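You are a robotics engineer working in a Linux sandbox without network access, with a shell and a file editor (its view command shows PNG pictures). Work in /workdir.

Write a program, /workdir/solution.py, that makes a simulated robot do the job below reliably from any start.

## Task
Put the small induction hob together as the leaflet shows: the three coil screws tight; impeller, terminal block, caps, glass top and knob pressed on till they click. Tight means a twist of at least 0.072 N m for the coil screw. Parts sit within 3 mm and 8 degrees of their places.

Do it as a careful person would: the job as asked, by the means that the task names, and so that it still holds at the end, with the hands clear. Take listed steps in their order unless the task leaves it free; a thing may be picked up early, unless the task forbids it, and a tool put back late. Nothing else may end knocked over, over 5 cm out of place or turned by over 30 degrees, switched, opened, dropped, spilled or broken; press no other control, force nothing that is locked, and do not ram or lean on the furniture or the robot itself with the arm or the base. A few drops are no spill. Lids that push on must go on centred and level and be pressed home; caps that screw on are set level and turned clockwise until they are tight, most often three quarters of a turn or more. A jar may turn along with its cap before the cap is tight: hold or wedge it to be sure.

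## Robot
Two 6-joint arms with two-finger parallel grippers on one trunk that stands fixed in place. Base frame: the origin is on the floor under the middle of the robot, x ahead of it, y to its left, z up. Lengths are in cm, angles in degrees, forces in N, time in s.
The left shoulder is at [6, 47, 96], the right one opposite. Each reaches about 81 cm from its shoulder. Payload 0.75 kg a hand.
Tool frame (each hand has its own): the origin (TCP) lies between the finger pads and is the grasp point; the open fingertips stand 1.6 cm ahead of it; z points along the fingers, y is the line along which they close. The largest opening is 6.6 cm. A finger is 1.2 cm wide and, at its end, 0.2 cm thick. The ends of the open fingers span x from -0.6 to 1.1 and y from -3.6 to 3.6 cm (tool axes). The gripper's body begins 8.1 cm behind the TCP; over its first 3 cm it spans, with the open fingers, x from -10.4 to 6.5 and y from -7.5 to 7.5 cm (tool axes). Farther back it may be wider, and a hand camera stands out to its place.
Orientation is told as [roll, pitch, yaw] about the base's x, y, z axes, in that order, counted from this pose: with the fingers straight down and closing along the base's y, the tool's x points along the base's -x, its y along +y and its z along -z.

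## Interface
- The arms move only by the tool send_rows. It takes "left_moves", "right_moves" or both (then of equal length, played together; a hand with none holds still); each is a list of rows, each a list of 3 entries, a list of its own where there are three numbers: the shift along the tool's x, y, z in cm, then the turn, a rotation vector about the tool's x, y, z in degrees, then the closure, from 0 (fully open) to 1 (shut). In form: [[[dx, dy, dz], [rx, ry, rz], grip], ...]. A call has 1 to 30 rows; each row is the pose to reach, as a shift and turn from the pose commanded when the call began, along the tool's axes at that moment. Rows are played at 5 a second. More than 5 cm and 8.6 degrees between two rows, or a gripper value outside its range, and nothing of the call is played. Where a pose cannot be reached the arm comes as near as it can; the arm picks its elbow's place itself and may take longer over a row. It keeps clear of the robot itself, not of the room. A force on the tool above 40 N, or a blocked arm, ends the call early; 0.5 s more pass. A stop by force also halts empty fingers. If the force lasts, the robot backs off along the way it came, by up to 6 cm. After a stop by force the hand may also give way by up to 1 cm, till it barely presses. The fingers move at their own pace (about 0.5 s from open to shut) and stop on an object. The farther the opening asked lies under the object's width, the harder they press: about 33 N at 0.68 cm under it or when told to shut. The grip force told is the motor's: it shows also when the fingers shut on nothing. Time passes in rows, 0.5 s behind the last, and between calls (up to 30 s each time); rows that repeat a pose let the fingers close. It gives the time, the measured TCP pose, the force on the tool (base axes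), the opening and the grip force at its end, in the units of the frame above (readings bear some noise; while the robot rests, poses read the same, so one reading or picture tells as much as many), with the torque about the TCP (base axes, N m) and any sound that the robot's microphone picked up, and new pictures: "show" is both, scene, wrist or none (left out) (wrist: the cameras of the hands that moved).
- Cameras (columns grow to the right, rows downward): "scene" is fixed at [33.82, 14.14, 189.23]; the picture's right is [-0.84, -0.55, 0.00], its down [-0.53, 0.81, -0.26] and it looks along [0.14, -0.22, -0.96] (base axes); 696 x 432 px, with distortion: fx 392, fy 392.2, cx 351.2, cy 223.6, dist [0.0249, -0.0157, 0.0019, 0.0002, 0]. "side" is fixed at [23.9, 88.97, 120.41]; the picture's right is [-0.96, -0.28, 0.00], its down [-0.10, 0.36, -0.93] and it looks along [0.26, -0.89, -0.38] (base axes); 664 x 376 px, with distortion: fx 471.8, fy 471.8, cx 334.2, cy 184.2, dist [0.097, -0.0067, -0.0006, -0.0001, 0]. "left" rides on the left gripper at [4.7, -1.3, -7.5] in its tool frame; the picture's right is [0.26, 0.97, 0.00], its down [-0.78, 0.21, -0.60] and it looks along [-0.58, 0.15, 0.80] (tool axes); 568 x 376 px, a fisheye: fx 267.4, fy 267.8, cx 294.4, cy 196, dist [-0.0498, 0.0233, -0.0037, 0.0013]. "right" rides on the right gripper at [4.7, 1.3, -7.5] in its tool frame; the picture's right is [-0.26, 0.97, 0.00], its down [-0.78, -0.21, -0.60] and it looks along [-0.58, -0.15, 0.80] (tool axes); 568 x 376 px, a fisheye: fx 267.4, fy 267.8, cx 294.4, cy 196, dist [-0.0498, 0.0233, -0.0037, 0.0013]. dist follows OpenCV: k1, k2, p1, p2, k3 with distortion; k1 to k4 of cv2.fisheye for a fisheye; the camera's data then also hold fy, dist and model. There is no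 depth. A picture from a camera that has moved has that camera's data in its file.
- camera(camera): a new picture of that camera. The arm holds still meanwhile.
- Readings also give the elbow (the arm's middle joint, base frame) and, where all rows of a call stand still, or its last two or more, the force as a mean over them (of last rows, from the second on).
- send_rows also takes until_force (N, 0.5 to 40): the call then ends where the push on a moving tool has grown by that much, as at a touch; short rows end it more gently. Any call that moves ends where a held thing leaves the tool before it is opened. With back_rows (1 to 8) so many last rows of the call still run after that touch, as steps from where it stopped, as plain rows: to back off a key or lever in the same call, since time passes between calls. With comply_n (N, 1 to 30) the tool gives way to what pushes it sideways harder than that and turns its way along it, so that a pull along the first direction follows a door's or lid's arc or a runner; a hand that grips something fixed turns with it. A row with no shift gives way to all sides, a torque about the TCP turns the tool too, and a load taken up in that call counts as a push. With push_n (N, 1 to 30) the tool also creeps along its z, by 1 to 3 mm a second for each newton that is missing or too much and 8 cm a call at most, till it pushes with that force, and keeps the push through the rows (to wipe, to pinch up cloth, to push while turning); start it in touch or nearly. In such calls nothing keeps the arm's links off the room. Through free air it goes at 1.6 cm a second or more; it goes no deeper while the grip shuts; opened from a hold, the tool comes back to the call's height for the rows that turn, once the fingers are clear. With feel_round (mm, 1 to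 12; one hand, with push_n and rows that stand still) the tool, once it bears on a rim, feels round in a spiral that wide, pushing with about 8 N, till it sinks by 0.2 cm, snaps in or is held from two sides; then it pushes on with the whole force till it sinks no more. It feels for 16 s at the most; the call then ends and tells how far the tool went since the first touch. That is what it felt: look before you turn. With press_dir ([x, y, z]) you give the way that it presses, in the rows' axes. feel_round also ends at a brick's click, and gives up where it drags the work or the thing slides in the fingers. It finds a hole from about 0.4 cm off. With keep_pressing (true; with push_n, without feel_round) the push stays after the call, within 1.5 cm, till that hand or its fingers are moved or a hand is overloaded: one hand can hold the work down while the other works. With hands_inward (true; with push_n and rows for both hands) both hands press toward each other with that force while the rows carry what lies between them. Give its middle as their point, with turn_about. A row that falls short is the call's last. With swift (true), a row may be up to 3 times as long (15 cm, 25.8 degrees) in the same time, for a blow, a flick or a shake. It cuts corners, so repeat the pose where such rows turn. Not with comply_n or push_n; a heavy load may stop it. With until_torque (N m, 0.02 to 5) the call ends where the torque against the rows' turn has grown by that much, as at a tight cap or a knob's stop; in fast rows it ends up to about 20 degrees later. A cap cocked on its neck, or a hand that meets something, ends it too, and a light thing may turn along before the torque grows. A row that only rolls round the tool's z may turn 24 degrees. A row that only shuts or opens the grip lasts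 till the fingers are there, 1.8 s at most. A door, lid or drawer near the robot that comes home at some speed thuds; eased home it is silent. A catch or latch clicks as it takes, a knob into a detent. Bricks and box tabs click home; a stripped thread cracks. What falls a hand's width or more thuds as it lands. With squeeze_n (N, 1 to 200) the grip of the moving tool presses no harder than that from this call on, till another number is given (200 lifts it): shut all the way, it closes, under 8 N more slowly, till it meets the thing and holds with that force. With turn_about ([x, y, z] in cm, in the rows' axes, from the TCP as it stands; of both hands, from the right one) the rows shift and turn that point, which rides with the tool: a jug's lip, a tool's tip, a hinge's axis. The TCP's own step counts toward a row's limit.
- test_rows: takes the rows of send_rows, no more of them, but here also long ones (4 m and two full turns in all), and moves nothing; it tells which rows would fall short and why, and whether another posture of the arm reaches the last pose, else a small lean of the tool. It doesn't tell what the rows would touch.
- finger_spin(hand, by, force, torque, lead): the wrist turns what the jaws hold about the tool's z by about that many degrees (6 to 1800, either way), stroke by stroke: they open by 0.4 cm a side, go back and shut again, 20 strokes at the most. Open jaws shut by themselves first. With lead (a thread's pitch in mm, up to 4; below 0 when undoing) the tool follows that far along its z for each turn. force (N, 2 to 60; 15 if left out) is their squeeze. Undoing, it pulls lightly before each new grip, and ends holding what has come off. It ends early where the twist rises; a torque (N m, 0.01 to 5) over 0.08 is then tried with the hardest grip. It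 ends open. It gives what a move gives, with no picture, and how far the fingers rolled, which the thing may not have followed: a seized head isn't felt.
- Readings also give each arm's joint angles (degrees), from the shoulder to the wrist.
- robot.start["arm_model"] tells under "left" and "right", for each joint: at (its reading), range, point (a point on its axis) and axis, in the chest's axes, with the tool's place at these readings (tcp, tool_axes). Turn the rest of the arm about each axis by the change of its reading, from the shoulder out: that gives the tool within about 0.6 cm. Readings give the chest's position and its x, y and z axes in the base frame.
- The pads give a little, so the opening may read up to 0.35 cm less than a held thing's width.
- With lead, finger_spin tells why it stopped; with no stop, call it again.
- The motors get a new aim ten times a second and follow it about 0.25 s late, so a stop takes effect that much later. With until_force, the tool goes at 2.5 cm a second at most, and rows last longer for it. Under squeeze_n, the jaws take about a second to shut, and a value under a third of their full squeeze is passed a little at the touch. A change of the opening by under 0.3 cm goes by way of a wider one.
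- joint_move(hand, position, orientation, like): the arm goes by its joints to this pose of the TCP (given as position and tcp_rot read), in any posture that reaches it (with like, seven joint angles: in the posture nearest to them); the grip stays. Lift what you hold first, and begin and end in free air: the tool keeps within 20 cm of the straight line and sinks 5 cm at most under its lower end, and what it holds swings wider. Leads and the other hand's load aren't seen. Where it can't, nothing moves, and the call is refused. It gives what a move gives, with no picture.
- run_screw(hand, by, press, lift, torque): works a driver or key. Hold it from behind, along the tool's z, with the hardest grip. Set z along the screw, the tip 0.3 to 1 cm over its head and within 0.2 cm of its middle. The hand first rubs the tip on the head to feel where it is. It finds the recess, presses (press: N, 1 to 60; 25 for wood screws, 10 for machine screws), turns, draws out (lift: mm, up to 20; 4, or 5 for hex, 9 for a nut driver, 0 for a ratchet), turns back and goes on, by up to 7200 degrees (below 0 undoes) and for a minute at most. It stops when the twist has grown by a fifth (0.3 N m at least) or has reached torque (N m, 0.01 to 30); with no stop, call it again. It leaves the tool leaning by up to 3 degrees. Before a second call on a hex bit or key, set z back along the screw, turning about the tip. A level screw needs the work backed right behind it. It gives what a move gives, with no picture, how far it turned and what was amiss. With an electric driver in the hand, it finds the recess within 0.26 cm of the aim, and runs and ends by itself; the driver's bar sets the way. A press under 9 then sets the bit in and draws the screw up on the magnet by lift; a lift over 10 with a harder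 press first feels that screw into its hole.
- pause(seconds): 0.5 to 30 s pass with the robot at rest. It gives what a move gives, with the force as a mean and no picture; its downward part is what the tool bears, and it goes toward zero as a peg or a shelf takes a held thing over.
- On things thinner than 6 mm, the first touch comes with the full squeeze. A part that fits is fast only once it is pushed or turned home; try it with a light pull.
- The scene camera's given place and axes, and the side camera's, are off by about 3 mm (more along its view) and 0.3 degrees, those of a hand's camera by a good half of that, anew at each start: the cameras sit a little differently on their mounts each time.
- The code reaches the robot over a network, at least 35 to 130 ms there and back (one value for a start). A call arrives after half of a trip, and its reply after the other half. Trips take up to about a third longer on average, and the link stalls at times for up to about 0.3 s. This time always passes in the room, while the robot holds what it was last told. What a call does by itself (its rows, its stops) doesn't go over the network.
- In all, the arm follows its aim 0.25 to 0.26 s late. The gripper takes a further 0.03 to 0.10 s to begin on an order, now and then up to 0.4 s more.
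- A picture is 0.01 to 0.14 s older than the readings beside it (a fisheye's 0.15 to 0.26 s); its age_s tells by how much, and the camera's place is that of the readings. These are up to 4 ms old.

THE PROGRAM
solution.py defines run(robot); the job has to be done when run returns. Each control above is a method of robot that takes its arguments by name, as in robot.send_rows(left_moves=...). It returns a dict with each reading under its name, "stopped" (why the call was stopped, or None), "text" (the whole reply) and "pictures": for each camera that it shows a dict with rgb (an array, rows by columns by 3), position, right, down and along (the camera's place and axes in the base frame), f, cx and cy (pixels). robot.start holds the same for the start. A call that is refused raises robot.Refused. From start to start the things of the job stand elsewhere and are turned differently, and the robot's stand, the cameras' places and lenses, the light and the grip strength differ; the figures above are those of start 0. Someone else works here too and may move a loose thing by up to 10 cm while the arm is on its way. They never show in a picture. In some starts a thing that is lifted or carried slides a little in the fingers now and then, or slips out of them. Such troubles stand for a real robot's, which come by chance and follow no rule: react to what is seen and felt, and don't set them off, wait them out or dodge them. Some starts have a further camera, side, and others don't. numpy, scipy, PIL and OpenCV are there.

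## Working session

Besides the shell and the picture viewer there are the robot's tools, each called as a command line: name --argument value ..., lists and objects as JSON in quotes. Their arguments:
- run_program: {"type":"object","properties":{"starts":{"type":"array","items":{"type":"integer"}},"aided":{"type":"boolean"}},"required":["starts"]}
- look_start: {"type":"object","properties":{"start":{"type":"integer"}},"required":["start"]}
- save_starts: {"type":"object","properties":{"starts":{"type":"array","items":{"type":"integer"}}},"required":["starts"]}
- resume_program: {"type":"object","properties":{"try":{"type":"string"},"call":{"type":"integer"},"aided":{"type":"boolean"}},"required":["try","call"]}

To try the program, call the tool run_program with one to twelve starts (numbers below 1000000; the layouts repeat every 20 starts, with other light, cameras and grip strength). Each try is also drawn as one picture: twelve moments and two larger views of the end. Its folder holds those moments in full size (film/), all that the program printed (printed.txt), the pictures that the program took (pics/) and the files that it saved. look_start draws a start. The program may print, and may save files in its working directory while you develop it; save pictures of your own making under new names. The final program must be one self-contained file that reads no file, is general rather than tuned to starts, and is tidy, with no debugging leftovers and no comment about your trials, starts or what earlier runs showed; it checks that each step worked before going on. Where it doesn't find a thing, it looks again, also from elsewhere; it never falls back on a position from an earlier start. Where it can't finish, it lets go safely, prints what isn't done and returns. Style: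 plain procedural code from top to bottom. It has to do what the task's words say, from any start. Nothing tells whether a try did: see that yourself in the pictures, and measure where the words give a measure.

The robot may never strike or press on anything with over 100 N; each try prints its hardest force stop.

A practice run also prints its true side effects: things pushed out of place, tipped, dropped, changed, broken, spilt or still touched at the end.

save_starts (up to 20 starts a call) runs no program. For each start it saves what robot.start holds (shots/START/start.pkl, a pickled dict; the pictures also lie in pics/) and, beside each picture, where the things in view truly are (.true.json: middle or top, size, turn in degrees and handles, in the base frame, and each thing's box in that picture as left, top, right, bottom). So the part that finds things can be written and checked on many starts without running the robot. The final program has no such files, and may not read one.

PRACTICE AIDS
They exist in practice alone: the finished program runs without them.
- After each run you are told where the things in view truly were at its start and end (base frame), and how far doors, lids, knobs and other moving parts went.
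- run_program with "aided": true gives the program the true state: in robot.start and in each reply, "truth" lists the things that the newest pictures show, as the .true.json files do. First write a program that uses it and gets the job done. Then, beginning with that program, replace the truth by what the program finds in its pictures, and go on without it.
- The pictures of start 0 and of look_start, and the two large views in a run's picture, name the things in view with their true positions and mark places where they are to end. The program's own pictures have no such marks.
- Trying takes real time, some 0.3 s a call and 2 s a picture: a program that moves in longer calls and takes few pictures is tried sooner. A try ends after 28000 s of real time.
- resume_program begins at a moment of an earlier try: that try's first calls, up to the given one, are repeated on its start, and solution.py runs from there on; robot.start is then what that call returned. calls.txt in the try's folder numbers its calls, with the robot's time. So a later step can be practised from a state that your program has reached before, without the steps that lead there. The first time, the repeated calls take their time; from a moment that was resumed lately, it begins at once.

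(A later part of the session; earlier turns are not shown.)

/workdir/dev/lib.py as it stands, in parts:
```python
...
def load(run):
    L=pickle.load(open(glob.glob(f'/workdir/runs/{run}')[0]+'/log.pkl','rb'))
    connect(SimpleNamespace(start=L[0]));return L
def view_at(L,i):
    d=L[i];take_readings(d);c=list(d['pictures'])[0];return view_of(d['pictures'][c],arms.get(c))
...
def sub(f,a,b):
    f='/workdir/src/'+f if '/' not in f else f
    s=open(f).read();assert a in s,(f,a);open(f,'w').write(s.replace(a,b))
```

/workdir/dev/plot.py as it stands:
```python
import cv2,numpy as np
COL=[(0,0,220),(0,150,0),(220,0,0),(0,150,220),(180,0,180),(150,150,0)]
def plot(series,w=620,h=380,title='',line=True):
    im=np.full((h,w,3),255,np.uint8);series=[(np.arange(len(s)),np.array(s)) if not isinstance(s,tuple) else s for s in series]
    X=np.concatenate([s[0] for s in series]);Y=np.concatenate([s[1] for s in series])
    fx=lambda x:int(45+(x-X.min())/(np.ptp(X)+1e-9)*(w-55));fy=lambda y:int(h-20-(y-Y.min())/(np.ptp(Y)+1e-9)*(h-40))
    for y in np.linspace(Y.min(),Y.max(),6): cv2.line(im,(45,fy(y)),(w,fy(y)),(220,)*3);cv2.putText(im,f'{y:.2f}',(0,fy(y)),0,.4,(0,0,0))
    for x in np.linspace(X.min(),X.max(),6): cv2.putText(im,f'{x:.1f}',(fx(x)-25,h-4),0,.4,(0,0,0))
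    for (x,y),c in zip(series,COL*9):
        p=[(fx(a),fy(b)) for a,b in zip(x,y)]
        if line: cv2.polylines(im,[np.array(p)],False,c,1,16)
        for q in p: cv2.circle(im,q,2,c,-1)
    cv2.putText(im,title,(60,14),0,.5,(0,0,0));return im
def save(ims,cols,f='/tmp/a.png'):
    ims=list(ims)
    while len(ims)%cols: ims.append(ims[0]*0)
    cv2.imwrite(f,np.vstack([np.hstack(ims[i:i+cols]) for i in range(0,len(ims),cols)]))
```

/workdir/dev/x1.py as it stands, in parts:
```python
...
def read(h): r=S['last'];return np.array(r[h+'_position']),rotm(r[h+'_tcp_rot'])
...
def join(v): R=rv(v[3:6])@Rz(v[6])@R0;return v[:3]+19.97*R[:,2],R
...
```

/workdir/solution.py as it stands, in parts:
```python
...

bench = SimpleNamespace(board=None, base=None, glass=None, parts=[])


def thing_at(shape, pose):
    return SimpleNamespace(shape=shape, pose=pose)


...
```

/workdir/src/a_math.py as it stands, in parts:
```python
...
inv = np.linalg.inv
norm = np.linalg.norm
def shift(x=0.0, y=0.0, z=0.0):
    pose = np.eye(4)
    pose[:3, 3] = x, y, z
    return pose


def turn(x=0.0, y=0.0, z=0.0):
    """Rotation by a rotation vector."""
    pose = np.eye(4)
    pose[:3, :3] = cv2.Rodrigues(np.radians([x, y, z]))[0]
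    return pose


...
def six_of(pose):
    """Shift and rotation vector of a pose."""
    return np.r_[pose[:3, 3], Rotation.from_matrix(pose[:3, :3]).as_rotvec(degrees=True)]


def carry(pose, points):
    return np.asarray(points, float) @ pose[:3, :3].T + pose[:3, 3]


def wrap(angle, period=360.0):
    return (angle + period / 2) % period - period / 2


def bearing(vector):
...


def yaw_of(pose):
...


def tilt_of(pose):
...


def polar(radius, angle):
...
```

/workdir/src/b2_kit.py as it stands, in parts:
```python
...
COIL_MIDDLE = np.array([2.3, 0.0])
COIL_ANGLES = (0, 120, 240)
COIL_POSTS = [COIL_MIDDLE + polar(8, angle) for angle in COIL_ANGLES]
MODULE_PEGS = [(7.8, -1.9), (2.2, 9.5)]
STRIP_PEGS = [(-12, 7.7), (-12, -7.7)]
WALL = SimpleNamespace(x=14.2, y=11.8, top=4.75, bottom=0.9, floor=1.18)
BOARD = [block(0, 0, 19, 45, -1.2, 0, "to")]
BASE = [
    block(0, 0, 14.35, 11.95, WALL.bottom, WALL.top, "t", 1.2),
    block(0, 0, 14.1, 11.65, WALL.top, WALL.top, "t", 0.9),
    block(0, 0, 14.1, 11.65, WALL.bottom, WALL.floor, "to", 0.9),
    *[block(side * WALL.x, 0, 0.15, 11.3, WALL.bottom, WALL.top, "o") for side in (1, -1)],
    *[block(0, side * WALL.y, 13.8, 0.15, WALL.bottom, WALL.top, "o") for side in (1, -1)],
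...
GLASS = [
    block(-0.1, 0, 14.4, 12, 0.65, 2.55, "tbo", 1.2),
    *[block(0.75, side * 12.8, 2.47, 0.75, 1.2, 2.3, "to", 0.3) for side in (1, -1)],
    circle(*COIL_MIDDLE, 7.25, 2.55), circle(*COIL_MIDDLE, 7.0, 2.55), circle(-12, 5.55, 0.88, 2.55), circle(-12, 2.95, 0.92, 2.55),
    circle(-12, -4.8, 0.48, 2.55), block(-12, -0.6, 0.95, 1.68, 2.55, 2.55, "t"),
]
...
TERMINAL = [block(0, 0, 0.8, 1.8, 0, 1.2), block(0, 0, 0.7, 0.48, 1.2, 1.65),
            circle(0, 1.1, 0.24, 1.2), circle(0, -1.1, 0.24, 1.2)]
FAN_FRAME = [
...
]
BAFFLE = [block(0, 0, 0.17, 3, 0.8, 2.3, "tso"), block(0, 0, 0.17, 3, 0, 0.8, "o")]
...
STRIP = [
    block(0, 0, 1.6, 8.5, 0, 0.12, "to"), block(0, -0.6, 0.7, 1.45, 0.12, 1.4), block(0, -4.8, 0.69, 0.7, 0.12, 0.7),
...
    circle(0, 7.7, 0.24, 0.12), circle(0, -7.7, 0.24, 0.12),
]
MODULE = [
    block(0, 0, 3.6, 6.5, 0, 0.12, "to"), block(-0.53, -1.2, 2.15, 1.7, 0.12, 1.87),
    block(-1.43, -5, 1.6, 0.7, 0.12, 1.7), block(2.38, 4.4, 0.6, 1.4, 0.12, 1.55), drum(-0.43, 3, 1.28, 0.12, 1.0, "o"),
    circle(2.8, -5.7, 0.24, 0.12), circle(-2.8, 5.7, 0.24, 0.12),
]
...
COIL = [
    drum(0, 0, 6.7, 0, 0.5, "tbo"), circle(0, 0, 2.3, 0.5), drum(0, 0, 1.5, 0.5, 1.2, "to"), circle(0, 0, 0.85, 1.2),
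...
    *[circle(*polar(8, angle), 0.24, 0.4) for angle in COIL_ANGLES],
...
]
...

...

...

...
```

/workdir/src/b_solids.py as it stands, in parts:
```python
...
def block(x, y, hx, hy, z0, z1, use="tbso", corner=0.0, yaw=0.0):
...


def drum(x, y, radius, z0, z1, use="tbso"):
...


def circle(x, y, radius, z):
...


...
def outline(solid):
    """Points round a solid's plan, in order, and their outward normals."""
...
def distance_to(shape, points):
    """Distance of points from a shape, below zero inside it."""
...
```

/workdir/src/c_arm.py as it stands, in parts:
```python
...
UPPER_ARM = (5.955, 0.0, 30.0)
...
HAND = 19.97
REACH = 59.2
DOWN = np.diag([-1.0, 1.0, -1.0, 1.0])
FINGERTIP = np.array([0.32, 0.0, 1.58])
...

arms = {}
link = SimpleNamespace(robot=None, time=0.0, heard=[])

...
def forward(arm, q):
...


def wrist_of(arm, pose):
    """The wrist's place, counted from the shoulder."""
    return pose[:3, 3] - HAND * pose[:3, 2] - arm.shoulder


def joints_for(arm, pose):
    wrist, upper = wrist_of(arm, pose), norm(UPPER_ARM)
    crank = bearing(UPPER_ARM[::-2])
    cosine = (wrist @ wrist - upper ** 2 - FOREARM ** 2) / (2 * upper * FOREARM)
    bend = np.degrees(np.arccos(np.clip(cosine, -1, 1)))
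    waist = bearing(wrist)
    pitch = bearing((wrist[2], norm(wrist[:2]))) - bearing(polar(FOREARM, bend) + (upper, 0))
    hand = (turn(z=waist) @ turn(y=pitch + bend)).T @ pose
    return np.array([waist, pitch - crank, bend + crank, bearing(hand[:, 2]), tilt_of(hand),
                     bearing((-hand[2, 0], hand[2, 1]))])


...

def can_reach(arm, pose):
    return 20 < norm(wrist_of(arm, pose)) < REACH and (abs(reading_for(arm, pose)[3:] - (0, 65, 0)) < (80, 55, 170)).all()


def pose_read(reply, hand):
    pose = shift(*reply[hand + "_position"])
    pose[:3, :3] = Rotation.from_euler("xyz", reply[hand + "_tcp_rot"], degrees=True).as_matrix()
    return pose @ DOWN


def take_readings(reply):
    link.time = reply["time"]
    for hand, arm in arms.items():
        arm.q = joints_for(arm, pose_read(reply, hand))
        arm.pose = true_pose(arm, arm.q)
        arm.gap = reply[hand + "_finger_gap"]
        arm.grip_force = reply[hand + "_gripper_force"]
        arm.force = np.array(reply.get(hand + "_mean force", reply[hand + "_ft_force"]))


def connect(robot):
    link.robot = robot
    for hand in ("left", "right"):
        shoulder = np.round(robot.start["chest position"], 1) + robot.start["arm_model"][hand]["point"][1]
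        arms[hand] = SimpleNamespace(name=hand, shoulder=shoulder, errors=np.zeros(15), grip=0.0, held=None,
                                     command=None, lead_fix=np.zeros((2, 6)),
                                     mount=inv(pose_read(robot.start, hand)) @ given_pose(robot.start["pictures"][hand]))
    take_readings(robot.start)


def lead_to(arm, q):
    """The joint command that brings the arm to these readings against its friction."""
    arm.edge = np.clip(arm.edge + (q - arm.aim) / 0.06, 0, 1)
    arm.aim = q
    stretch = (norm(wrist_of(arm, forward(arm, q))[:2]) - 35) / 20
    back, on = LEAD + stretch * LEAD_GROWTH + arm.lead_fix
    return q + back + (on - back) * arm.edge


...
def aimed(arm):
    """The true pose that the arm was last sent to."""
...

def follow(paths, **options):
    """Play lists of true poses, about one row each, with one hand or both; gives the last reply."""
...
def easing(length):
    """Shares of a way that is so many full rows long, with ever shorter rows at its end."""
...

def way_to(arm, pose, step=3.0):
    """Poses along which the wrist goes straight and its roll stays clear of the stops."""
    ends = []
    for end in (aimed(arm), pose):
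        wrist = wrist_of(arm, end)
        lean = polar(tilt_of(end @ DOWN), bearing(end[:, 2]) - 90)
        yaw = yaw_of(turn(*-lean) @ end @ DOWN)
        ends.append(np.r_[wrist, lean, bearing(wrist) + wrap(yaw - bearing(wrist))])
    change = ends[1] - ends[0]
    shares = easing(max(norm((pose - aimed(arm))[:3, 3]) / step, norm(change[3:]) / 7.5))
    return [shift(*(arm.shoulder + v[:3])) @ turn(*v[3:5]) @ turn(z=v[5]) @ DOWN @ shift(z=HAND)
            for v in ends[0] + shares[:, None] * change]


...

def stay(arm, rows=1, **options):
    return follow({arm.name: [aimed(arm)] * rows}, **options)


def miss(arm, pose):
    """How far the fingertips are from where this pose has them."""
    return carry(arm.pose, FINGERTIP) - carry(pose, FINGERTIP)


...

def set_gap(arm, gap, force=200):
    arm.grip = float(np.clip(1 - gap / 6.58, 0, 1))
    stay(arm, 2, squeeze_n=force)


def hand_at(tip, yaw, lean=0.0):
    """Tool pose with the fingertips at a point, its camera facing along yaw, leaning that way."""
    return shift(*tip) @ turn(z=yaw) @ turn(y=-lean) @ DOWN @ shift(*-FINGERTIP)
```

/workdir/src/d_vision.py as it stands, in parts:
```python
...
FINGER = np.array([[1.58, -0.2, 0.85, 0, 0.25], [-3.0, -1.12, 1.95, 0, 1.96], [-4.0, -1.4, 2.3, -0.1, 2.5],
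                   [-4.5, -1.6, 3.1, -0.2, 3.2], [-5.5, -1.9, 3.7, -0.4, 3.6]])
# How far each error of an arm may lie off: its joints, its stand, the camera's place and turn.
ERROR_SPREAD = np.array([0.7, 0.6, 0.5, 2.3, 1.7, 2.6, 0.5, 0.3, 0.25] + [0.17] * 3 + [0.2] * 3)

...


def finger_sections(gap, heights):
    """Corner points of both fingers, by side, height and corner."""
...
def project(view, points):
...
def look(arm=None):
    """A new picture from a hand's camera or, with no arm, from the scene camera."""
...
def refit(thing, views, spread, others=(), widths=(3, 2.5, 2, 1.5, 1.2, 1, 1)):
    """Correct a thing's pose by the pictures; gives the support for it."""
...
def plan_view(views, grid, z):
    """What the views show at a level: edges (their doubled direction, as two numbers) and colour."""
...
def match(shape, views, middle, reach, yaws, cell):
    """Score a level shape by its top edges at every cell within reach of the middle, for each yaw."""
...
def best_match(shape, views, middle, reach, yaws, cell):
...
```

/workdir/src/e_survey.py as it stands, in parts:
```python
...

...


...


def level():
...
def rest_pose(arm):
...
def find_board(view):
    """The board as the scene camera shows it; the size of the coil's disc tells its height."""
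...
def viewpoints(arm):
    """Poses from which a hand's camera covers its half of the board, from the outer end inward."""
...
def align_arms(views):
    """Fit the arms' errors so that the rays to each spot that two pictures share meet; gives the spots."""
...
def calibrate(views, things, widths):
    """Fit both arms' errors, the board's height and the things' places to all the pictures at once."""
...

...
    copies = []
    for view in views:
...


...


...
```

View /tmp/a.png

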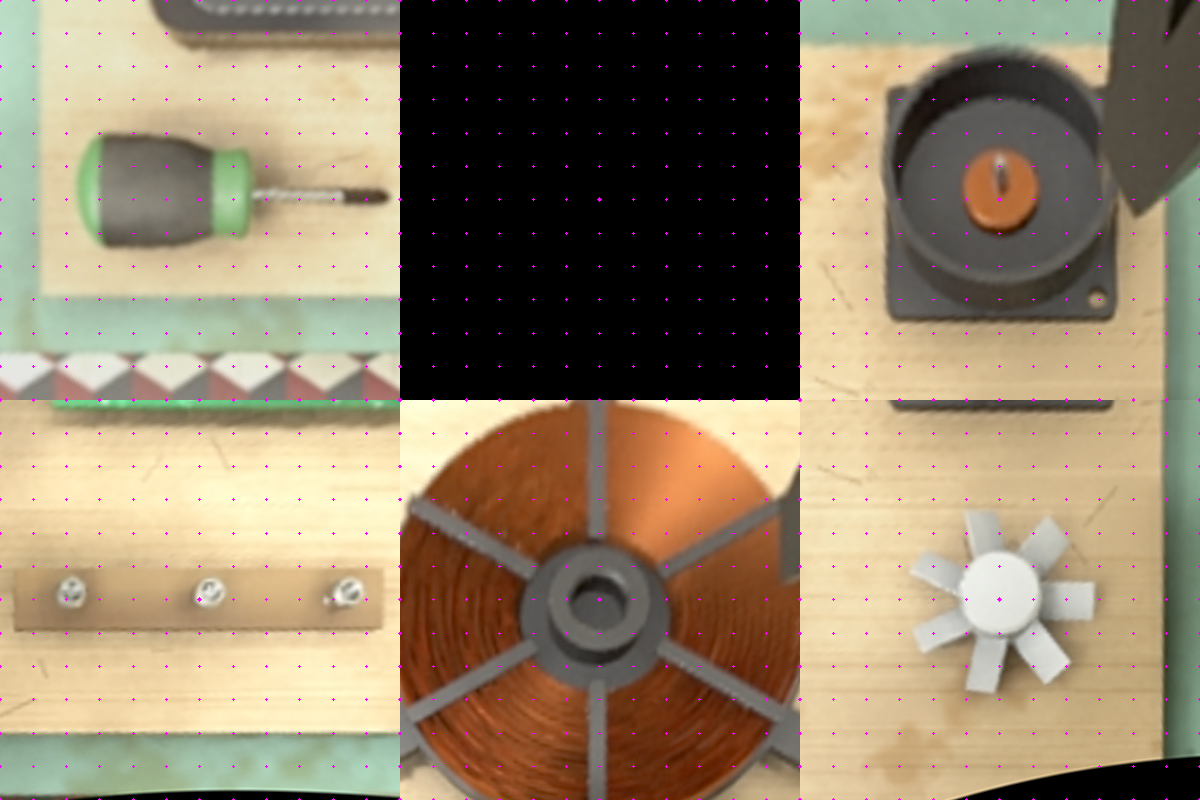

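```bash
cd /workdir && python - <<'E'
f='src/b2_kit.py';s=open(f).read()
s=s[:s.index('TERMINAL = ')]+'''DRIVER = [block(0, 1.9, 1.7, 1.7, 0, 1.8, "to", 0.8), block(0, -0.7, 1.3, 0.8, 0, 1.8, "to", 0.2),
          block(0, -3.6, 0.22, 2.1, 0, 1.8, "to"), block(0, 1, 1.0, 2.3, 0, 3.5, "o")]
TERMINAL = [block(0, 0, 0.8, 1.8, 0, 1.2), block(0, 0, 0.7, 0.48, 1.2, 1.65),
            circle(0, 1.1, 0.24, 1.2), circle(0, -1.1, 0.24, 1.2)]
FAN_FRAME = [
    block(0, 0, 3.5, 3.5, 0, 0.3, "tbo", 0.4), drum(0, 0, 1.1, 0.3, 0.7), drum(0, 0, 3.3, 0.3, 1.65, "ts"),
    circle(0, 0, 3.03, 1.65), drum(0, 0, 0.2, 0.7, 1.6, "o"), circle(3, 3, 0.25, 0.3), circle(-3, -3, 0.25, 0.3),
    *[block(*polar(3.16, angle), 0.14, 0.85, 0.3, 1.65, "o", yaw=angle) for angle in range(0, 360, 30)],
]
BAFFLE = [block(0, 0, 0.17, 3, 0.8, 2.3, "tso"), block(0, 0, 0.17, 3, 0, 0.8, "o")]
IMPELLER = [drum(0, 0, 1.2, 0.85, 1.3, "to"), drum(0, 0, 2.8, 0.1, 0.85, "o")]
STRIP = [
    block(0, 0, 1.6, 8.5, 0, 0.12, "to"), block(0, -0.6, 0.7, 1.45, 0.12, 1.4), block(0, -4.8, 0.69, 0.7, 0.12, 0.7),
    drum(0, -4.8, 0.27, 0.7, 3.8, "tso"), drum(0, 5.6, 0.32, 0.12, 0.9, "so"), drum(0, 3.0, 0.32, 0.12, 0.9, "so"),
    circle(0, 7.7, 0.24, 0.12), circle(0, -7.7, 0.24, 0.12),
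]
MODULE = [
    block(0, 0, 3.6, 6.5, 0, 0.12, "to"), block(-0.53, -1.2, 2.15, 1.7, 0.12, 1.87),
    block(-1.43, -5, 1.6, 0.7, 0.12, 1.7), block(2.38, 4.4, 0.6, 1.4, 0.12, 1.55), drum(-0.43, 3, 1.28, 0.12, 1.0, "o"),
    circle(2.8, -5.7, 0.24, 0.12), circle(-2.8, 5.7, 0.24, 0.12),
]
CAP = [drum(0, 0, 0.59, 0, 1.08)]
SPRING = [drum(0, 0, 0.55, 0, 1.65)]
COIL = [
    drum(0, 0, 6.7, 0, 0.5, "tbo"), circle(0, 0, 2.3, 0.5), drum(0, 0, 1.5, 0.5, 1.2, "to"), circle(0, 0, 0.85, 1.2),
    *[block(*polar(7.7, angle), 1.2, 0.7, 0, 0.4, "tbo", yaw=angle) for angle in COIL_ANGLES],
    *[circle(*polar(8, angle), 0.24, 0.4) for angle in COIL_ANGLES],
    *[block(*polar(4.5, angle), 2.3, 0.28, 0.5, 0.8, "to", yaw=angle) for angle in range(0, 360, 60)],
]
SCREW = [drum(0, 0, 0.42, 0.85, 1.17), drum(0, 0, 0.2, 0, 0.85, "o")]
HOLDER = [drum(0, 0, 0.8, 0, 1.5), circle(0, 0, 0.45, 1.5)]
SENSOR = [drum(0, 0, 0.77, 1.05, 1.35), drum(0, 0, 0.35, 0, 1.05, "o")]
KNOB = [drum(0, 0, 1.4, 0, 1.4)]

# Weights on the logarithms of red, green and blue that tell a part's colour from the board's.
PALE, RED, WARM, ANY = (-5, 0, 5), (3, -3, 0), (3, 0, -3), None

# tip: where the fingertips go; yaws: the ways that the hand may face; width and opening: of the jaws.
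Grip = namedtuple("Grip", "tip yaws width opening")
ALL_ROUND = range(0, 360, 15)

# period: the turn after which it looks the same (0: round); feet: heights at which it may stand;
# rest: what it is laid out on.
Kind = namedtuple("Kind", "shape period tint grips feet rest", defaults=((), (0,), ()))


def slats(half_length, offset):
    return [block(0, side * offset, half_length, 0.25, -1, 0, "o") for side in (1, -1)]


# In the order in which they are looked for.
KINDS = {
    "glass top": Kind(GLASS, 360, ANY),
    "base": Kind(BASE, 360, ANY),
    "coil": Kind(COIL, 120, ANY, [Grip((0, 0, 0.62), ALL_ROUND, 3.0, 3.8)], (1, 0), slats(7.4, 4.5)),
    "power module": Kind(MODULE, 360, ANY, [Grip((-0.53, -1.2, 0.7), (90, -90), 4.35, 5.3)], (1, 0), slats(2.9, 3.64)),
    "key strip": Kind(STRIP, 360, ANY, [Grip((0, -0.6, 0.4), (90, -90), 1.4, 2.3)], (1, 0), slats(1.3, 4.76)),
    "fan frame": Kind(FAN_FRAME, 180, WARM, [Grip((*polar(3.13, angle), 0.55), (angle + 90, angle - 90), 0.35, 1.4)
                                             for angle in range(0, 360, 30)]),
    "screwdriver": Kind(DRIVER, 360, ANY),
    "knob": Kind(KNOB, 0, PALE, [Grip((0, 0, 0.4), (0,), 2.9, 3.8)]),
    "impeller": Kind(IMPELLER, 0, PALE, [Grip((0, 0, 0.9), (0,), 2.4, 3.2)]),
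    "terminal block": Kind(TERMINAL, 180, WARM, [Grip((0, 0, 0.35), (0, 180), 3.6, 4.5), Grip((0, 0, 0.35), (90, -90), 1.6, 2.4)]),
    "air baffle": Kind(BAFFLE, 180, PALE, [Grip((0, 0, 1.1), (90, -90), 0.3, 1.4)], rest=[block(0, 0, 0.9, 3.8, 0, 0.8, "o")]),
    "sensor holder": Kind(HOLDER, 0, PALE, [Grip((0, 0, 0.85), (0,), 1.6, 2.4)]),
    "heat sensor": Kind(SENSOR, 0, PALE, [Grip((0, 0, 1.0), (0,), 1.55, 2.4)], rest=[block(0, 0, 1.1, 1.1, 0, 0.9, "o")]),
    "cap": Kind(CAP, 0, RED, [Grip((0, 0, 0.3), (0,), 1.15, 1.9)]),
    "spring": Kind(SPRING, 0, PALE, [Grip((0, 0, 0.6), (0,), 1.1, 1.9)]),
    "screw": Kind(SCREW, 0, PALE, [Grip((0, 0, 0.8), (0,), 0.85, 1.7)], rest=[block(0, 0, 1, 1.5, 0, 0.5, "o")]),
}

# The leaflet's steps inside the base: the part, its seat, and how it is made fast.
STEPS = [
    ("terminal block", (11.85, 7, WALL.floor), "click"),
    ("fan frame", (9, -7.5, WALL.floor), "set"),
    ("air baffle", (2.3, -7.5, WALL.floor), "set"),
    ("impeller", (9, -7.5, WALL.floor + 0.7), "click"),
    ("key strip", (-12, 0, 3.9), "set"),
    ("power module", (5, 3.8, 1.45), "set"),
    *[("cap", (*peg, 4.02), "click") for peg in STRIP_PEGS],
    *[("cap", (*peg, 1.57), "click") for peg in MODULE_PEGS],
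    *[("spring", (-12, y, 4.02), "set") for y in (5.6, 3.0)],
    ("coil", (*COIL_MIDDLE, 3.6), "set"),
    *[("screw", (*post, 3.15), "screw") for post in COIL_POSTS[::-1]],
    ("sensor holder", (*COIL_MIDDLE, 4.0), "set"),
    ("heat sensor", (*COIL_MIDDLE, 4.45), "set"),
]


'''
open(f,'w').write(s)

f='src/e_survey.py';s=open(f).read()
s=s.replace('''bench = SimpleNamespace(board=None, base=None, glass=None, parts=[])


def thing_at(shape, pose):
    return SimpleNamespace(shape=shape, pose=pose)
''','''bench = SimpleNamespace(board=None, base=None, glass=None, things=[], rests=[])


def thing_at(shape, pose, name=None):
    """seat is its pose in the base's frame once it is fitted."""
    return SimpleNamespace(name=name, shape=shape, pose=pose, seat=None)
''')
s+='''def blank_out(views, things):
    """Copies of the views in which these things are masked."""
    corners = np.array(list(itertools.product((1, -1), repeat=2)))[:, None]
    copies = []
    for view in views:
        free = view.free.copy()
        for thing in things:
            for solid in thing.shape:
                plan = corners * (solid.hx - solid.corner, solid.hy - solid.corner) + polar(solid.corner + 0.2, np.arange(0, 360, 20)).T
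                plan = np.vstack([carry(turn(z=solid.yaw), np.insert(plan.reshape(-1, 2), 2, 0, axis=1))[:, :2] + solid[:2], outline(solid)[0]])
                points = carry(thing.pose, np.vstack([np.insert(plan, 2, z, axis=1) for z in (solid.z0, solid.z1)]))
                points = points[(points - view.pose[:3, 3]) @ view.pose[:3, 2] > 0]
                if len(points):
                    cv2.fillConvexPoly(free, cv2.convexHull(project(view, points).round().astype(np.int32)), 0)
        copies.append(SimpleNamespace(**{**vars(view), "free": free}))
    return copies


def tint_map(tint, views, places, height):
    """How well the colour at a height above each place fits a tint, from 0 to 1."""
    board = plan_view(views, places[::4, ::4] * (1, 1, 0), level())[..., 2:]
    board = np.median(board[board.min(-1) >= min(0.1, board.min(-1).max())], axis=0)
    colour = cv2.blur(plan_view(views, places, height)[..., 2:], (3, 3))
    return np.clip(np.log((colour + 0.02) / (board + 0.02)) @ tint, 0, 1)


def find(name, views, middle, reach):
    """The likeliest thing of a kind that stands within reach of the middle, and how sure that is."""
    kind = KINDS[name]
    size = max(norm(solid[:2]) + max(solid.hx, solid.hy) for solid in kind.shape if "t" in solid.use)
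    cell = min(0.08 + 0.03 * size, 0.4)
    yaws = np.linspace(0, kind.period, int(np.radians(kind.period) * size / cell / 1.5) + 1, endpoint=False)
    guesses = []
    for foot in kind.feet:
        scores, places = match(kind.shape, views, np.r_[middle[:2], level() + foot], reach, yaws, cell)
        fit = np.ones(places.shape[:2])
        if kind.tint:
            fit = 0.4 + 0.6 * tint_map(kind.tint, views, places, kind.shape[0].z1)
        best = scores.max(0) * fit
        for _ in range(5):
            i, j = np.unravel_index(best.argmax(), best.shape)
            nearest = min(norm(view.pose[:3, 3] - places[i, j]) for view in views)
            near = [view for view in views if norm(view.pose[:3, 3] - places[i, j]) < nearest + 15]
            for flip in (0, kind.period / 2) if name in ("base", "fan frame") else (0,):
                thing = thing_at(kind.shape, shift(*places[i, j]) @ turn(z=yaws[scores[:, i, j].argmax()] + flip), name)
                support = refit(thing, near, FLAT * (1, 1, 1, 1, 1, bool(kind.period) + 1e-4), widths=(2, 1.5, 1, 1))
                guesses.append((0.6 * support * fit[i, j] + 0.4 * best[i, j], thing))
            best[norm(places - places[i, j], axis=-1) < 1.5] = -1
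    return max(guesses, key=lambda guess: guess[0])


def find_all(names, views):
    """Find these things on the board one after the other, each in what the earlier ones leave in view."""
    things = []
    reach = abs(bench.board.pose[:2, :2]) @ BOARD[0][2:4] + 1
    for name in names:
        sureness, thing = find(name, views, bench.board.pose[:3, 3], reach)
        thing.sureness = sureness
        if sureness > 0.3:
            things.append(thing)
            views = blank_out(views, [thing])
    return things


'''
open(f,'w').write(s)
f='src/d_vision.py';s=open(f).read()
s=s.replace('''[0.2] * 3)
''','''[0.2] * 3)

# How far a thing that stands on the board may lie off: shift and turn.
FLAT = np.array([0.3, 0.3, 0.02, 0.01, 0.01, 3])
''',1)
open(f,'w').write(s)
E
cat > dev/t_find.py <<'E'
exec(open('/workdir/dev/lib.py').read())
for st in sys.argv[1:]:
    L=load('016_start'+st);V=[view_at(L,i) for i,d in enumerate(L) if i and d['pictures']];t=time.time()
    bench.board=find_board(V[0]);V=V[1:]
    align_arms(V)
    bench.board.pose=best_match(BOARD,V,bench.board.pose[:3,3],2.5,yaw_of(bench.board.pose)+np.arange(-1.5,1.6,.5),.3)[1]
    T=find_all(list(KINDS)[:3],V);print([round(x.sureness,2) for x in T],round(time.time()-t,1))
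    for w in((5,5,4,4,3,3,2,2,1.5,1.5,1),(2,2,1.5,1.5,1,1,1)): s1=calibrate(V,[bench.board]+T,w)
    T=find_all([n for n in KINDS for _ in range(max(1,sum(s[0]==n for s in STEPS)))],V)
    s2=calibrate(V,[bench.board]+T,(2,1.5,1,1))
    D=shift(59,-1.5,75.2)@inv(T[1].pose)
    print(st,round(s1,2),round(s2,2),round(time.time()-t,1),' | '.join(f"{x.name[:8]} {x.sureness:.2f} {' '.join('%.1f'%k for k in six_of(D@x.pose)[[0,1,5] if KINDS[x.name].period else [0,1]])}" for x in T))
    W=blank_out(V,T);print('   next best',[f"{find(n,W,bench.board.pose[:3,3],(20,46))[0]:.2f}" for n in KINDS])
    pickle.dump(({h:a.errors for h,a in arms.items()},[(x.name,x.pose) for x in T]),open(f'/workdir/dev/data/found{st}.pkl','wb'))
E
python dev/t_find.py 2 18 1
```

```text
[np.float64(0.58), np.float64(0.42), np.float64(0.71)] 8.8
2 0.83 0.83 44.6 glass to 0.77 59.2 27.4 0.0 | base 0.63 59.0 -1.5 -0.0 | coil 0.74 64.4 -25.5 0.1 | power mo 0.75 49.9 -23.5 0.0 | key stri 0.77 39.9 -1.5 -0.1 | fan fram 0.79 69.8 -41.5 -0.0 | screwdri 0.54 40.1 37.9 3.1 | knob 0.86 40.9 -39.0 | impeller 0.83 60.4 -41.5 | terminal 0.71 46.9 -34.0 -0.0 | air baff 0.91 46.9 -41.5 0.1 | sensor h 0.87 52.9 -43.5 | heat sen 0.88 40.9 -32.5 | cap 0.83 39.9 14.9 | cap 0.82 39.9 28.2 | cap 0.79 39.9 19.3 | cap 0.75 39.9 23.7 | spring 0.69 52.9 -34.5 | spring 0.57 52.9 -39.0 | screw 0.77 40.9 -25.5 | screw 0.72 40.9 -21.5 | screw 0.70 40.9 -17.5
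   next best ['0.32', '0.30', '0.36', '0.29', '0.49', '0.31', '0.40', '0.43', '0.46', '0.33', '0.78', '0.39', '0.50', '0.29', '0.35', '0.41']
[np.float64(0.66), np.float64(0.51), np.float64(0.69)] 9.1
18 0.8 0.8 45.8 glass to 0.78 59.1 27.4 0.0 | base 0.65 59.0 -1.5 -0.0 | coil 0.71 64.3 -25.5 -0.0 | power mo 0.72 49.9 -23.5 0.0 | key stri 0.70 39.8 -1.5 0.1 | fan fram 0.76 69.8 -41.5 179.9 | screwdri 0.62 40.0 38.0 -0.9 | knob 0.83 40.9 -39.0 | impeller 0.88 60.3 -41.5 | terminal 0.71 46.9 -34.0 0.1 | air baff 0.89 46.8 -41.5 0.1 | sensor h 0.82 52.9 -43.5 | heat sen 0.90 40.9 -32.5 | cap 0.79 39.8 15.0 | cap 0.78 39.8 28.2 | cap 0.75 39.8 23.8 | cap 0.73 39.8 19.4 | spring 0.65 52.9 -34.5 | spring 0.58 52.9 -39.1 | screw 0.71 40.9 -25.5 | screw 0.61 40.9 -21.6 | screw 0.55 40.8 -17.5
   next best ['0.29', '0.29', '0.33', '0.36', '0.47', '0.28', '0.36', '0.47', '0.49', '0.33', '0.82', '0.45', '0.39', '0.28', '0.46', '0.52']
[np.float64(0.49), np.float64(0.4), np.float64(0.67)] 8.4
1 0.78 0.79 41.5 glass to 0.77 59.2 27.4 -0.0 | base 0.56 59.0 -1.5 0.0 | coil 0.68 64.3 -25.5 -0.1 | power mo 0.70 49.9 -23.5 -0.1 | key stri 0.74 39.8 -1.4 0.1 | fan fram 0.73 69.7 -41.6 -0.1 | screwdri 0.63 40.0 37.9 -1.0 | knob 0.84 40.8 -39.1 | impeller 0.87 60.3 -41.6 | terminal 0.71 46.9 -34.1 -0.3 | air baff 0.85 46.8 -41.6 0.1 | sensor h 0.83 52.9 -43.6 | heat sen 0.88 40.8 -32.6 | cap 0.86 39.9 23.7 | cap 0.85 39.9 28.1 | cap 0.83 39.9 19.3 | cap 0.82 39.9 14.9 | spring 0.62 52.9 -34.6 | spring 0.61 52.9 -39.1 | screw 0.67 40.8 -25.5 | screw 0.63 40.9 -21.6 | screw 0.57 40.9 -17.5
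   next best ['0.29', '0.31', '0.34', '0.31', '0.46', '0.32', '0.40', '0.44', '0.43', '0.39', '0.74', '0.43', '0.38', '0.29', '0.46', '0.49']
```

```bash
cd /workdir && python - <<'E'
exec(open('/workdir/dev/lib.py').read())
f='c_arm.py'
sub(f,'REACH = 59.2','REACH = 59.6')
sub(f,'''arms = {}
''','''# N cm per degree that a joint is held back from its command.
STIFFNESS = np.array([140, 420, 460, 55, 100, 30])

arms = {}
''')
sub(f,"heard=[])","clicks=0)")
s=open('src/'+f).read()
i=s.index('def can_reach');j=s.index('def pose_read')
s=s[:i]+'''def within_reach(arm, pose):
    """The pose, drawn toward the shoulder as far as it has to be."""
    wrist = wrist_of(arm, pose)
    excess = norm(wrist[:2]) - np.sqrt(REACH ** 2 - wrist[2] ** 2)
    return shift(*polar(-max(excess, 0), bearing(wrist))) @ pose


def tip_of(pose):
    return pose[..., :3, :3] @ FINGERTIP + pose[..., :3, 3]


'''+s[j:]
s=s.replace('''    return pose[:3, 3] - HAND * pose[:3, 2] - arm.shoulder''','''    return pose[..., :3, 3] - HAND * pose[..., :3, 2] - arm.shoulder - arm.errors[6:9]''')
s=s.replace('''"""The wrist's place, counted from the shoulder."""''','''"""The wrist's place at true poses of the tool, counted from the shoulder."""''')
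s=s.replace("wrist, upper = wrist_of(arm, pose), norm(UPPER_ARM)","wrist, upper = pose[:3, 3] - HAND * pose[:3, 2] - arm.shoulder, norm(UPPER_ARM)")
s=s.replace("held=None,\n","load=np.zeros(3),\n")
s=s.replace('''    link.time = reply["time"]
''','''    link.time = reply["time"]
    link.clicks += "click" in reply["text"]
''')
s=s.replace('against its friction."""','against its friction and its load."""')
s=s.replace('''    return q + back + (on - back) * arm.edge
''','''    command = q + back + (on - back) * arm.edge
    if arm.load.any():
        levers = np.degrees([tip_of(forward(arm, q + step)) - tip_of(forward(arm, q)) for step in np.eye(6)])
        command += levers @ arm.load / STIFFNESS
    return command
''')
i=s.index('def way_to');j=s.index('def stay')
s=s[:i]+'''def way_between(arm, start, goal, step):
    """Poses along which the wrist goes straight and its roll stays clear of the stops."""
    ends = []
    for end in (start, goal):
        heading = bearing(wrist_of(arm, end))
        lean = polar(tilt_of(end @ DOWN), bearing(end[:, 2]) - 90)
        yaw = yaw_of(turn(*-lean) @ end @ DOWN)
        ends.append(np.r_[carry(end, (0, 0, -HAND)), lean, heading + wrap(yaw - heading)])
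    change = ends[1] - ends[0]
    shares = easing(max(norm((goal - start)[:3, 3]) / step, norm(change[3:]) / 7.5))
    return [shift(*v[:3]) @ turn(*v[3:5]) @ turn(z=v[5]) @ DOWN @ shift(z=HAND) for v in ends[0] + shares[:, None] * change]


def go(arm, pose, step=3.0):
    follow({arm.name: way_between(arm, aimed(arm), pose, step)})


def go_through(stops, step=3.0):
    """Take one hand or both, in step, through equally many poses."""
    paths = {hand: [aimed(arms[hand])] for hand in stops}
    for goals in zip(*stops.values()):
        ways = [way_between(arms[hand], paths[hand][-1], goal, step) for hand, goal in zip(stops, goals)]
        count = max(map(len, ways))
        for hand, way in zip(stops, ways):
            paths[hand] += way + way[-1:] * (count - len(way))
    follow({hand: path[1:] for hand, path in paths.items()})


'''+s[j:]
s=s.replace("carry(arm.pose, FINGERTIP) - carry(pose, FINGERTIP)","tip_of(arm.pose) - tip_of(pose)")
i=s.index('def set_gap');j=s.index('def hand_at')
s=s[:i]+'''def closure(gap):
    return float(np.clip(1 - gap / 6.58, 0, 1))


def set_gap(hands, gap, force=200):
    for arm in hands:
        arm.grip = closure(gap)
    follow({arm.name: [aimed(arm)] * 2 for arm in hands}, squeeze_n=force)


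'''+s[j:]
open('src/'+f,'w').write(s)

open('src/e_survey.py','a').write('''def survey():
    """Look the board over with all cameras, learn the arms' errors, and find every thing."""
    for arm in arms.values():
        go_through({arm.name: [shift(z=4) @ aimed(arm), rest_pose(arm)]})
    bench.board = find_board(look())
    views = []
    for arm in arms.values():
        for pose in viewpoints(arm):
            go(arm, within_reach(arm, pose))
            views.append(look(arm))
        go(arm, rest_pose(arm))
    align_arms(views)
    yaws = yaw_of(bench.board.pose) + np.arange(-1.5, 1.6, 0.5)
    bench.board.pose = best_match(BOARD, views, bench.board.pose[:3, 3], 2.5, yaws, 0.3)[1]
    things = find_all(list(KINDS)[:3], views)
    for widths in (5, 5, 4, 4, 3, 3, 2, 2, 1.5, 1.5, 1), (2, 2, 1.5, 1.5, 1, 1, 1):
        calibrate(views, [bench.board, *things], widths)
    names = [name for name in KINDS for _ in range(max(1, sum(step[0] == name for step in STEPS)))]
    bench.things = find_all(names, views)
    calibrate(views, [bench.board, *bench.things], (2, 1.5, 1, 1))
    bench.glass, bench.base = bench.things[:2]
    bench.home = bench.base.pose
    for thing in bench.things:
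        kind = KINDS[thing.name]
        askew = yaw_of(inv(bench.base.pose) @ thing.pose)
        thing.pose = thing.pose @ turn(z=(wrap(askew, kind.period) if kind.period else 0) - askew)
        if kind.rest:
            bench.rests.append(thing_at(kind.rest, thing.pose))


''')
sub('e_survey.py','"free": free}))','"free": free}))')
E
cat > src/f_plan.py <<'E'
# ----------------------------------------------------------------------------
# Planning: how to hold each part, and where the base has to stand for it
# ----------------------------------------------------------------------------

LEANS = (0, 8, 14, 20, 25, 30, 35)
BASE_PLAN = [BASE[0]._replace(use="o")]

# Gripper's body, hand camera and bracket: least and most x, half width, and nearest z in the tool's frame.
BODY = [(-3.5, 3.5, 7.5, -8.1), (2.5, 6.8, 3.5, -7.0), (-10.4, -3, 2.6, -8.5)]

# take: the tool in the part's frame as it is picked up; put: the same as it is set in.
Way = namedtuple("Way", "arm grip take put cost")


def hand_cloud(gap):
    corners = finger_sections(gap, np.arange(FINGER[0, 0], FINGER[-1, 0], -0.35))
    points = [corners.reshape(-1, 3), ((corners + corners[:, :, [1, 3, 0, 2]]) / 2).reshape(-1, 3)]
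    for x0, x1, half, z in BODY:
        points.append(list(itertools.product(np.linspace(x0, x1, 6), np.arange(-half, half + 0.1, half / round(half)), (z, z - 2.5))))
    return np.vstack(points)


def clearance(poses, gap, things):
    """Room to spare round the hand at each pose; the farther from the fingertips, the more is asked for."""
    cloud = hand_cloud(gap)
    margins = np.minimum(0.12 * (FINGERTIP[2] - cloud[:, 2]), 0.6)
    points = cloud @ poses[:, :3, :3].swapaxes(1, 2) + poses[:, None, :3, 3]
    room = np.ones(points.shape[:2])
    for thing in things:
        local = carry(inv(thing.pose), points)
        near = (local[..., 2] < max(solid.z1 for solid in thing.shape) + 1.5) & (norm(local[..., :2], axis=-1) < radius_of(thing.shape) + 1.5)
        room[near] = np.minimum(room[near], distance_to(thing.shape, local[near]))
    return (room - margins).min(1)


def radius_of(shape):
    return max(norm(outline(solid)[0], axis=1).max() for solid in shape)


def strain(arm, poses):
    """How awkward it is for an arm to work at each pose: stretched out, or with the wrist rolled far."""
    wrists = wrist_of(arm, poses)
    stretch = norm(wrists, axis=-1)
    roll = abs(wrap(bearing(poses[..., :2, 1].T) - 90 - bearing(wrists.T))).T
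    cost = (np.maximum(stretch - 54, 0) / 3) ** 2 + (roll / 150) ** 2
    return np.where((stretch < REACH - 0.3) & (roll < 155), cost, np.inf)


def room_for(plan, poses, things):
    """How far a shape stays from the things, seen from above, at each of its poses."""
    room = np.full(len(poses), np.inf)
    for thing in things:
        points = np.vstack([outline(solid)[0] for solid in thing.shape if "o" in solid.use])
        points = points[np.unique((points / 0.7).round(), axis=0, return_index=True)[1]]
        points = carry(thing.pose, np.insert(points, 2, 0, axis=1))
        points = points[cdist(points[:, :2], poses[:, :2, 3]).min(1) < radius_of(plan) + 2]
        if len(points):
            local = (points - poses[:, None, :3, 3]) @ poses[:, :3, :3]
            room = np.minimum(room, distance_to([solid._replace(z0=-99, z1=99) for solid in plan], local).min(1))
    return room


def inside_board(points):
    """How far points lie inside the board's rim."""
    return (BOARD[0][2:4] - abs(carry(inv(bench.board.pose), points)[..., :2])).min(-1)


def stands_firm(poses):
    """Whether the base has all its feet on the board."""
    feet = np.array([(x, y, 0) for x in (12.7, -12.7) for y in (10.3, -10.3)])
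    return (inside_board(feet @ poses[:, :3, :3].swapaxes(1, 2) + poses[:, None, :3, 3]) > -0.1).all(1)


def lying_about():
    """All that is on the board beside the hob."""
    return [thing for thing in bench.things if thing.seat is None and thing is not bench.base] + bench.rests


def turning_place():
    """Where the base can turn right round, hanging least over the board's rim, once the glass is aside."""
    places = np.array([bench.home @ shift(x, y) for x in np.arange(-8, 8, 0.25) for y in np.arange(-8, 8, 0.25)])
    others = [thing for thing in lying_about() if thing is not bench.glass]
    room = room_for([drum(0, 0, radius_of(BASE_PLAN), 0, 1)], places, others)
    merit = 10 * np.minimum(room, 0.8) + inside_board(places[:, :3, 3]) - 0.1 * norm((places - bench.home)[:, :2, 3], axis=1)
    return places[merit.argmax(), :3, 3]


def grasp(grip, yaw, lean):
    """The tool in a part's frame, with the lowest corner of the fingertips at the grip's height."""
    sine = np.sin(np.radians(lean))
    return hand_at(np.add(grip.tip, (*polar(min(1.2 * sine, 0.3), yaw), 0.53 * sine)), yaw, lean)


def ways_to_fit(part, seat, how, hob):
    """All the ways to hold a part that are clear both where it lies and at its seat among the hob's parts."""
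    kind = KINDS[part.name]
    ways = []
    for grip in kind.grips:
        for lean in (0,) if how == "screw" else LEANS:
            grasps = np.array([grasp(grip, yaw, lean) for yaw in (grip.yaws if kind.period else ALL_ROUND)])
            room_here = clearance(part.pose @ grasps, grip.opening, bench.things)
            room_there = clearance(seat @ grasps, grip.opening, hob)
            for arm in arms.values():
                costs = np.where(room_here > 0, strain(arm, part.pose @ grasps), np.inf) + (lean / 18) ** 2
                for i in np.flatnonzero(room_there > 0):
                    k = i if kind.period else costs.argmin()
                    if costs[k] < np.inf:
                        ways.append(Way(arm, grip, grasps[k], grasps[i], costs[k]))
    return ways


def costs_of(ways, seats):
    """The cost of each way (rows) with the seat at each of these poses (columns)."""
    return np.array([way.cost + strain(way.arm, seats @ way.put) for way in ways] or [np.full(len(seats), np.inf)])


def plan_stations(steps):
    """The base's pose for each of the steps that makes the whole of them easiest, counting its moves."""
    middle = turning_place()
    offsets = np.array([shift(x, y) @ turn(z=yaw) for x in np.arange(-11, 3, 0.5) for y in np.arange(-12, 12, 0.5)
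                        for yaw in range(0, 360, 30)])
    stations = shift(*middle) @ turn(z=yaw_of(bench.home)) @ offsets
    stations = np.vstack([[bench.base.pose], stations[stands_firm(stations)]])
    loose = lying_about()
    hob = [thing_at(thing.shape, inv(bench.base.pose) @ thing.pose) for thing in bench.things
           if not any(thing is other for other in loose)]
    free = {id(thing): room_for(BASE_PLAN, stations, [thing]) > 0.45 for thing in loose}
    yaws = np.array([yaw_of(station) for station in stations]).round()
    tables = []
    for name, place, how in steps:
        part = next(thing for thing in loose if thing.name == name and id(thing) in free)
        usable = np.all(list(free.values()), axis=0)
        usable[0] = True
        costs = np.full(len(stations), 1e3)
        costs[usable] = costs_of(ways_to_fit(part, shift(*place), how, hob), stations[usable] @ shift(*place)).min(0).clip(0, 100)
        tables.append(costs)
        hob.append(thing_at(part.shape, shift(*place)))
        del free[id(part)]
    ahead, choices = np.zeros(len(stations)), []
    for costs in tables[::-1]:
        here = costs + ahead
        ahead, choice = here.copy(), np.arange(len(stations))
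        for yaw in set(yaws):
            elsewhere = here + 1.5 + abs(wrap(yaws - yaw)) / 30
            better = (yaws == yaw) & (here > elsewhere.min())
            ahead[better], choice[better] = elsewhere.min(), elsewhere.argmin()
        choices.append(choice)
    return stations[list(itertools.accumulate(choices[::-1], lambda at, choice: choice[at], initial=0))[1:]]


E
cat >> dev/lib.py <<'E'
def found(st='18'):
    L=load('016_start'+st);E,T=pickle.load(open(f'/workdir/dev/data/found{st}.pkl','rb'))
    D=shift(59,-1.5,75.2)@inv(T[1][1])
    bench.things=[thing_at(KINDS[n].shape,shift(*(D@p)[:3,3]),n) for n,p in T];bench.glass,bench.base=bench.things[:2];bench.home=bench.base.pose
    bench.board=thing_at(BOARD,shift(55.77,-1.5,75.2));bench.rests=[thing_at(KINDS[t.name].rest,t.pose) for t in bench.things if KINDS[t.name].rest]
E
cat > dev/t_plan.py <<'E'
exec(open('/workdir/dev/lib.py').read())
found();bench.glass.pose=shift(0,9)@bench.glass.pose
t=time.time();print(turning_place());S=plan_stations(STEPS);print(time.time()-t)
hob=[thing_at(BASE,np.eye(4))]
for (n,pl,how),s in zip(STEPS,S):
    part=next(t for t in bench.things if t.name==n);W=ways_to_fit(part,shift(*pl),how,hob);c=costs_of(W,s[None]@shift(*pl))[:,0]
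    if W:
        w=W[c.argmin()];a=part.pose@w.take;b=s@shift(*pl)@w.put
        print(f'{n:15s}',s[:2,3],round(yaw_of(s)),w.arm.name,'cost %.1f'%c.min(),'lean',round(tilt_of(w.take@DOWN)),'pick %.1f %d put %.1f %d'%(norm(wrist_of(w.arm,a)),bearing(a[:,1])-90,norm(wrist_of(w.arm,b)),bearing(b[:,1])-90),np.round(w.grip.tip,1))
    else: print(n,'no way')
    hob.append(thing_at(part.shape,shift(*pl)));bench.things=[t for t in bench.things if t is not part]
E
python dev/t_plan.py
```

```text
[60.5   1.75 75.2 ]
4.27876615524292
terminal block  [56.5  -1.75] 180 right cost 0.8 lean 0 pick 43.2 0 put 54.2 -180 [0.  0.  0.4]
fan frame       [54.   -1.75] -90 right cost 3.5 lean 25 pick 56.8 59 put 55.4 -30 [-2.7  1.6  0.6]
air baffle      [54.   -1.75] -90 right cost 1.5 lean 14 pick 40.9 90 put 56.0 0 [0.  0.  1.1]
impeller        [54.   -1.75] -90 right cost 0.2 lean 0 pick 55.0 0 put 54.8 45 [0.  0.  0.9]
key strip       [54.    7.75] -90 left cost 3.8 lean 8 pick 57.6 -90 put 57.1 -180 [ 0.  -0.6  0.4]
power module    [54.   -1.75] -90 right cost 4.4 lean 30 pick 45.0 90 put 57.4 0 [-0.5 -1.2  0.7]
cap             [54.5   4.75] -60 left cost 0.2 lean 8 pick 44.1 -45 put 54.3 -29 [0.  0.  0.3]
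cap             [54.5   4.75] -60 left cost 0.0 lean 0 pick 39.0 -30 put 51.1 -15 [0.  0.  0.3]
cap             [54.    7.75] 90 left cost 0.6 lean 14 pick 36.4 -30 put 54.4 -30 [0.  0.  0.3]
cap             [54.    7.75] 90 left cost 0.0 lean 0 pick 44.0 -45 put 53.8 -15 [0.  0.  0.3]
spring          [54.   -2.25] 90 right cost 0.0 lean 0 pick 48.8 15 put 54.2 45 [0.  0.  0.6]
spring          [54.   -2.25] 90 right cost 0.2 lean 8 pick 45.1 15 put 53.4 30 [0.  0.  0.6]
coil            [54.   -2.25] 90 right cost 4.6 lean 35 pick 55.4 -30 put 56.0 59 [0.  0.  0.6]
screw no way
screw no way
screw no way
sensor holder   [54.   -2.25] 90 right cost 3.8 lean 30 pick 36.9 0 put 57.1 45 [0.  0.  0.8]
heat sensor     [54.   -2.25] 90 right cost 3.9 lean 30 pick 27.7 30 put 57.1 45 [0. 0. 1.]
```

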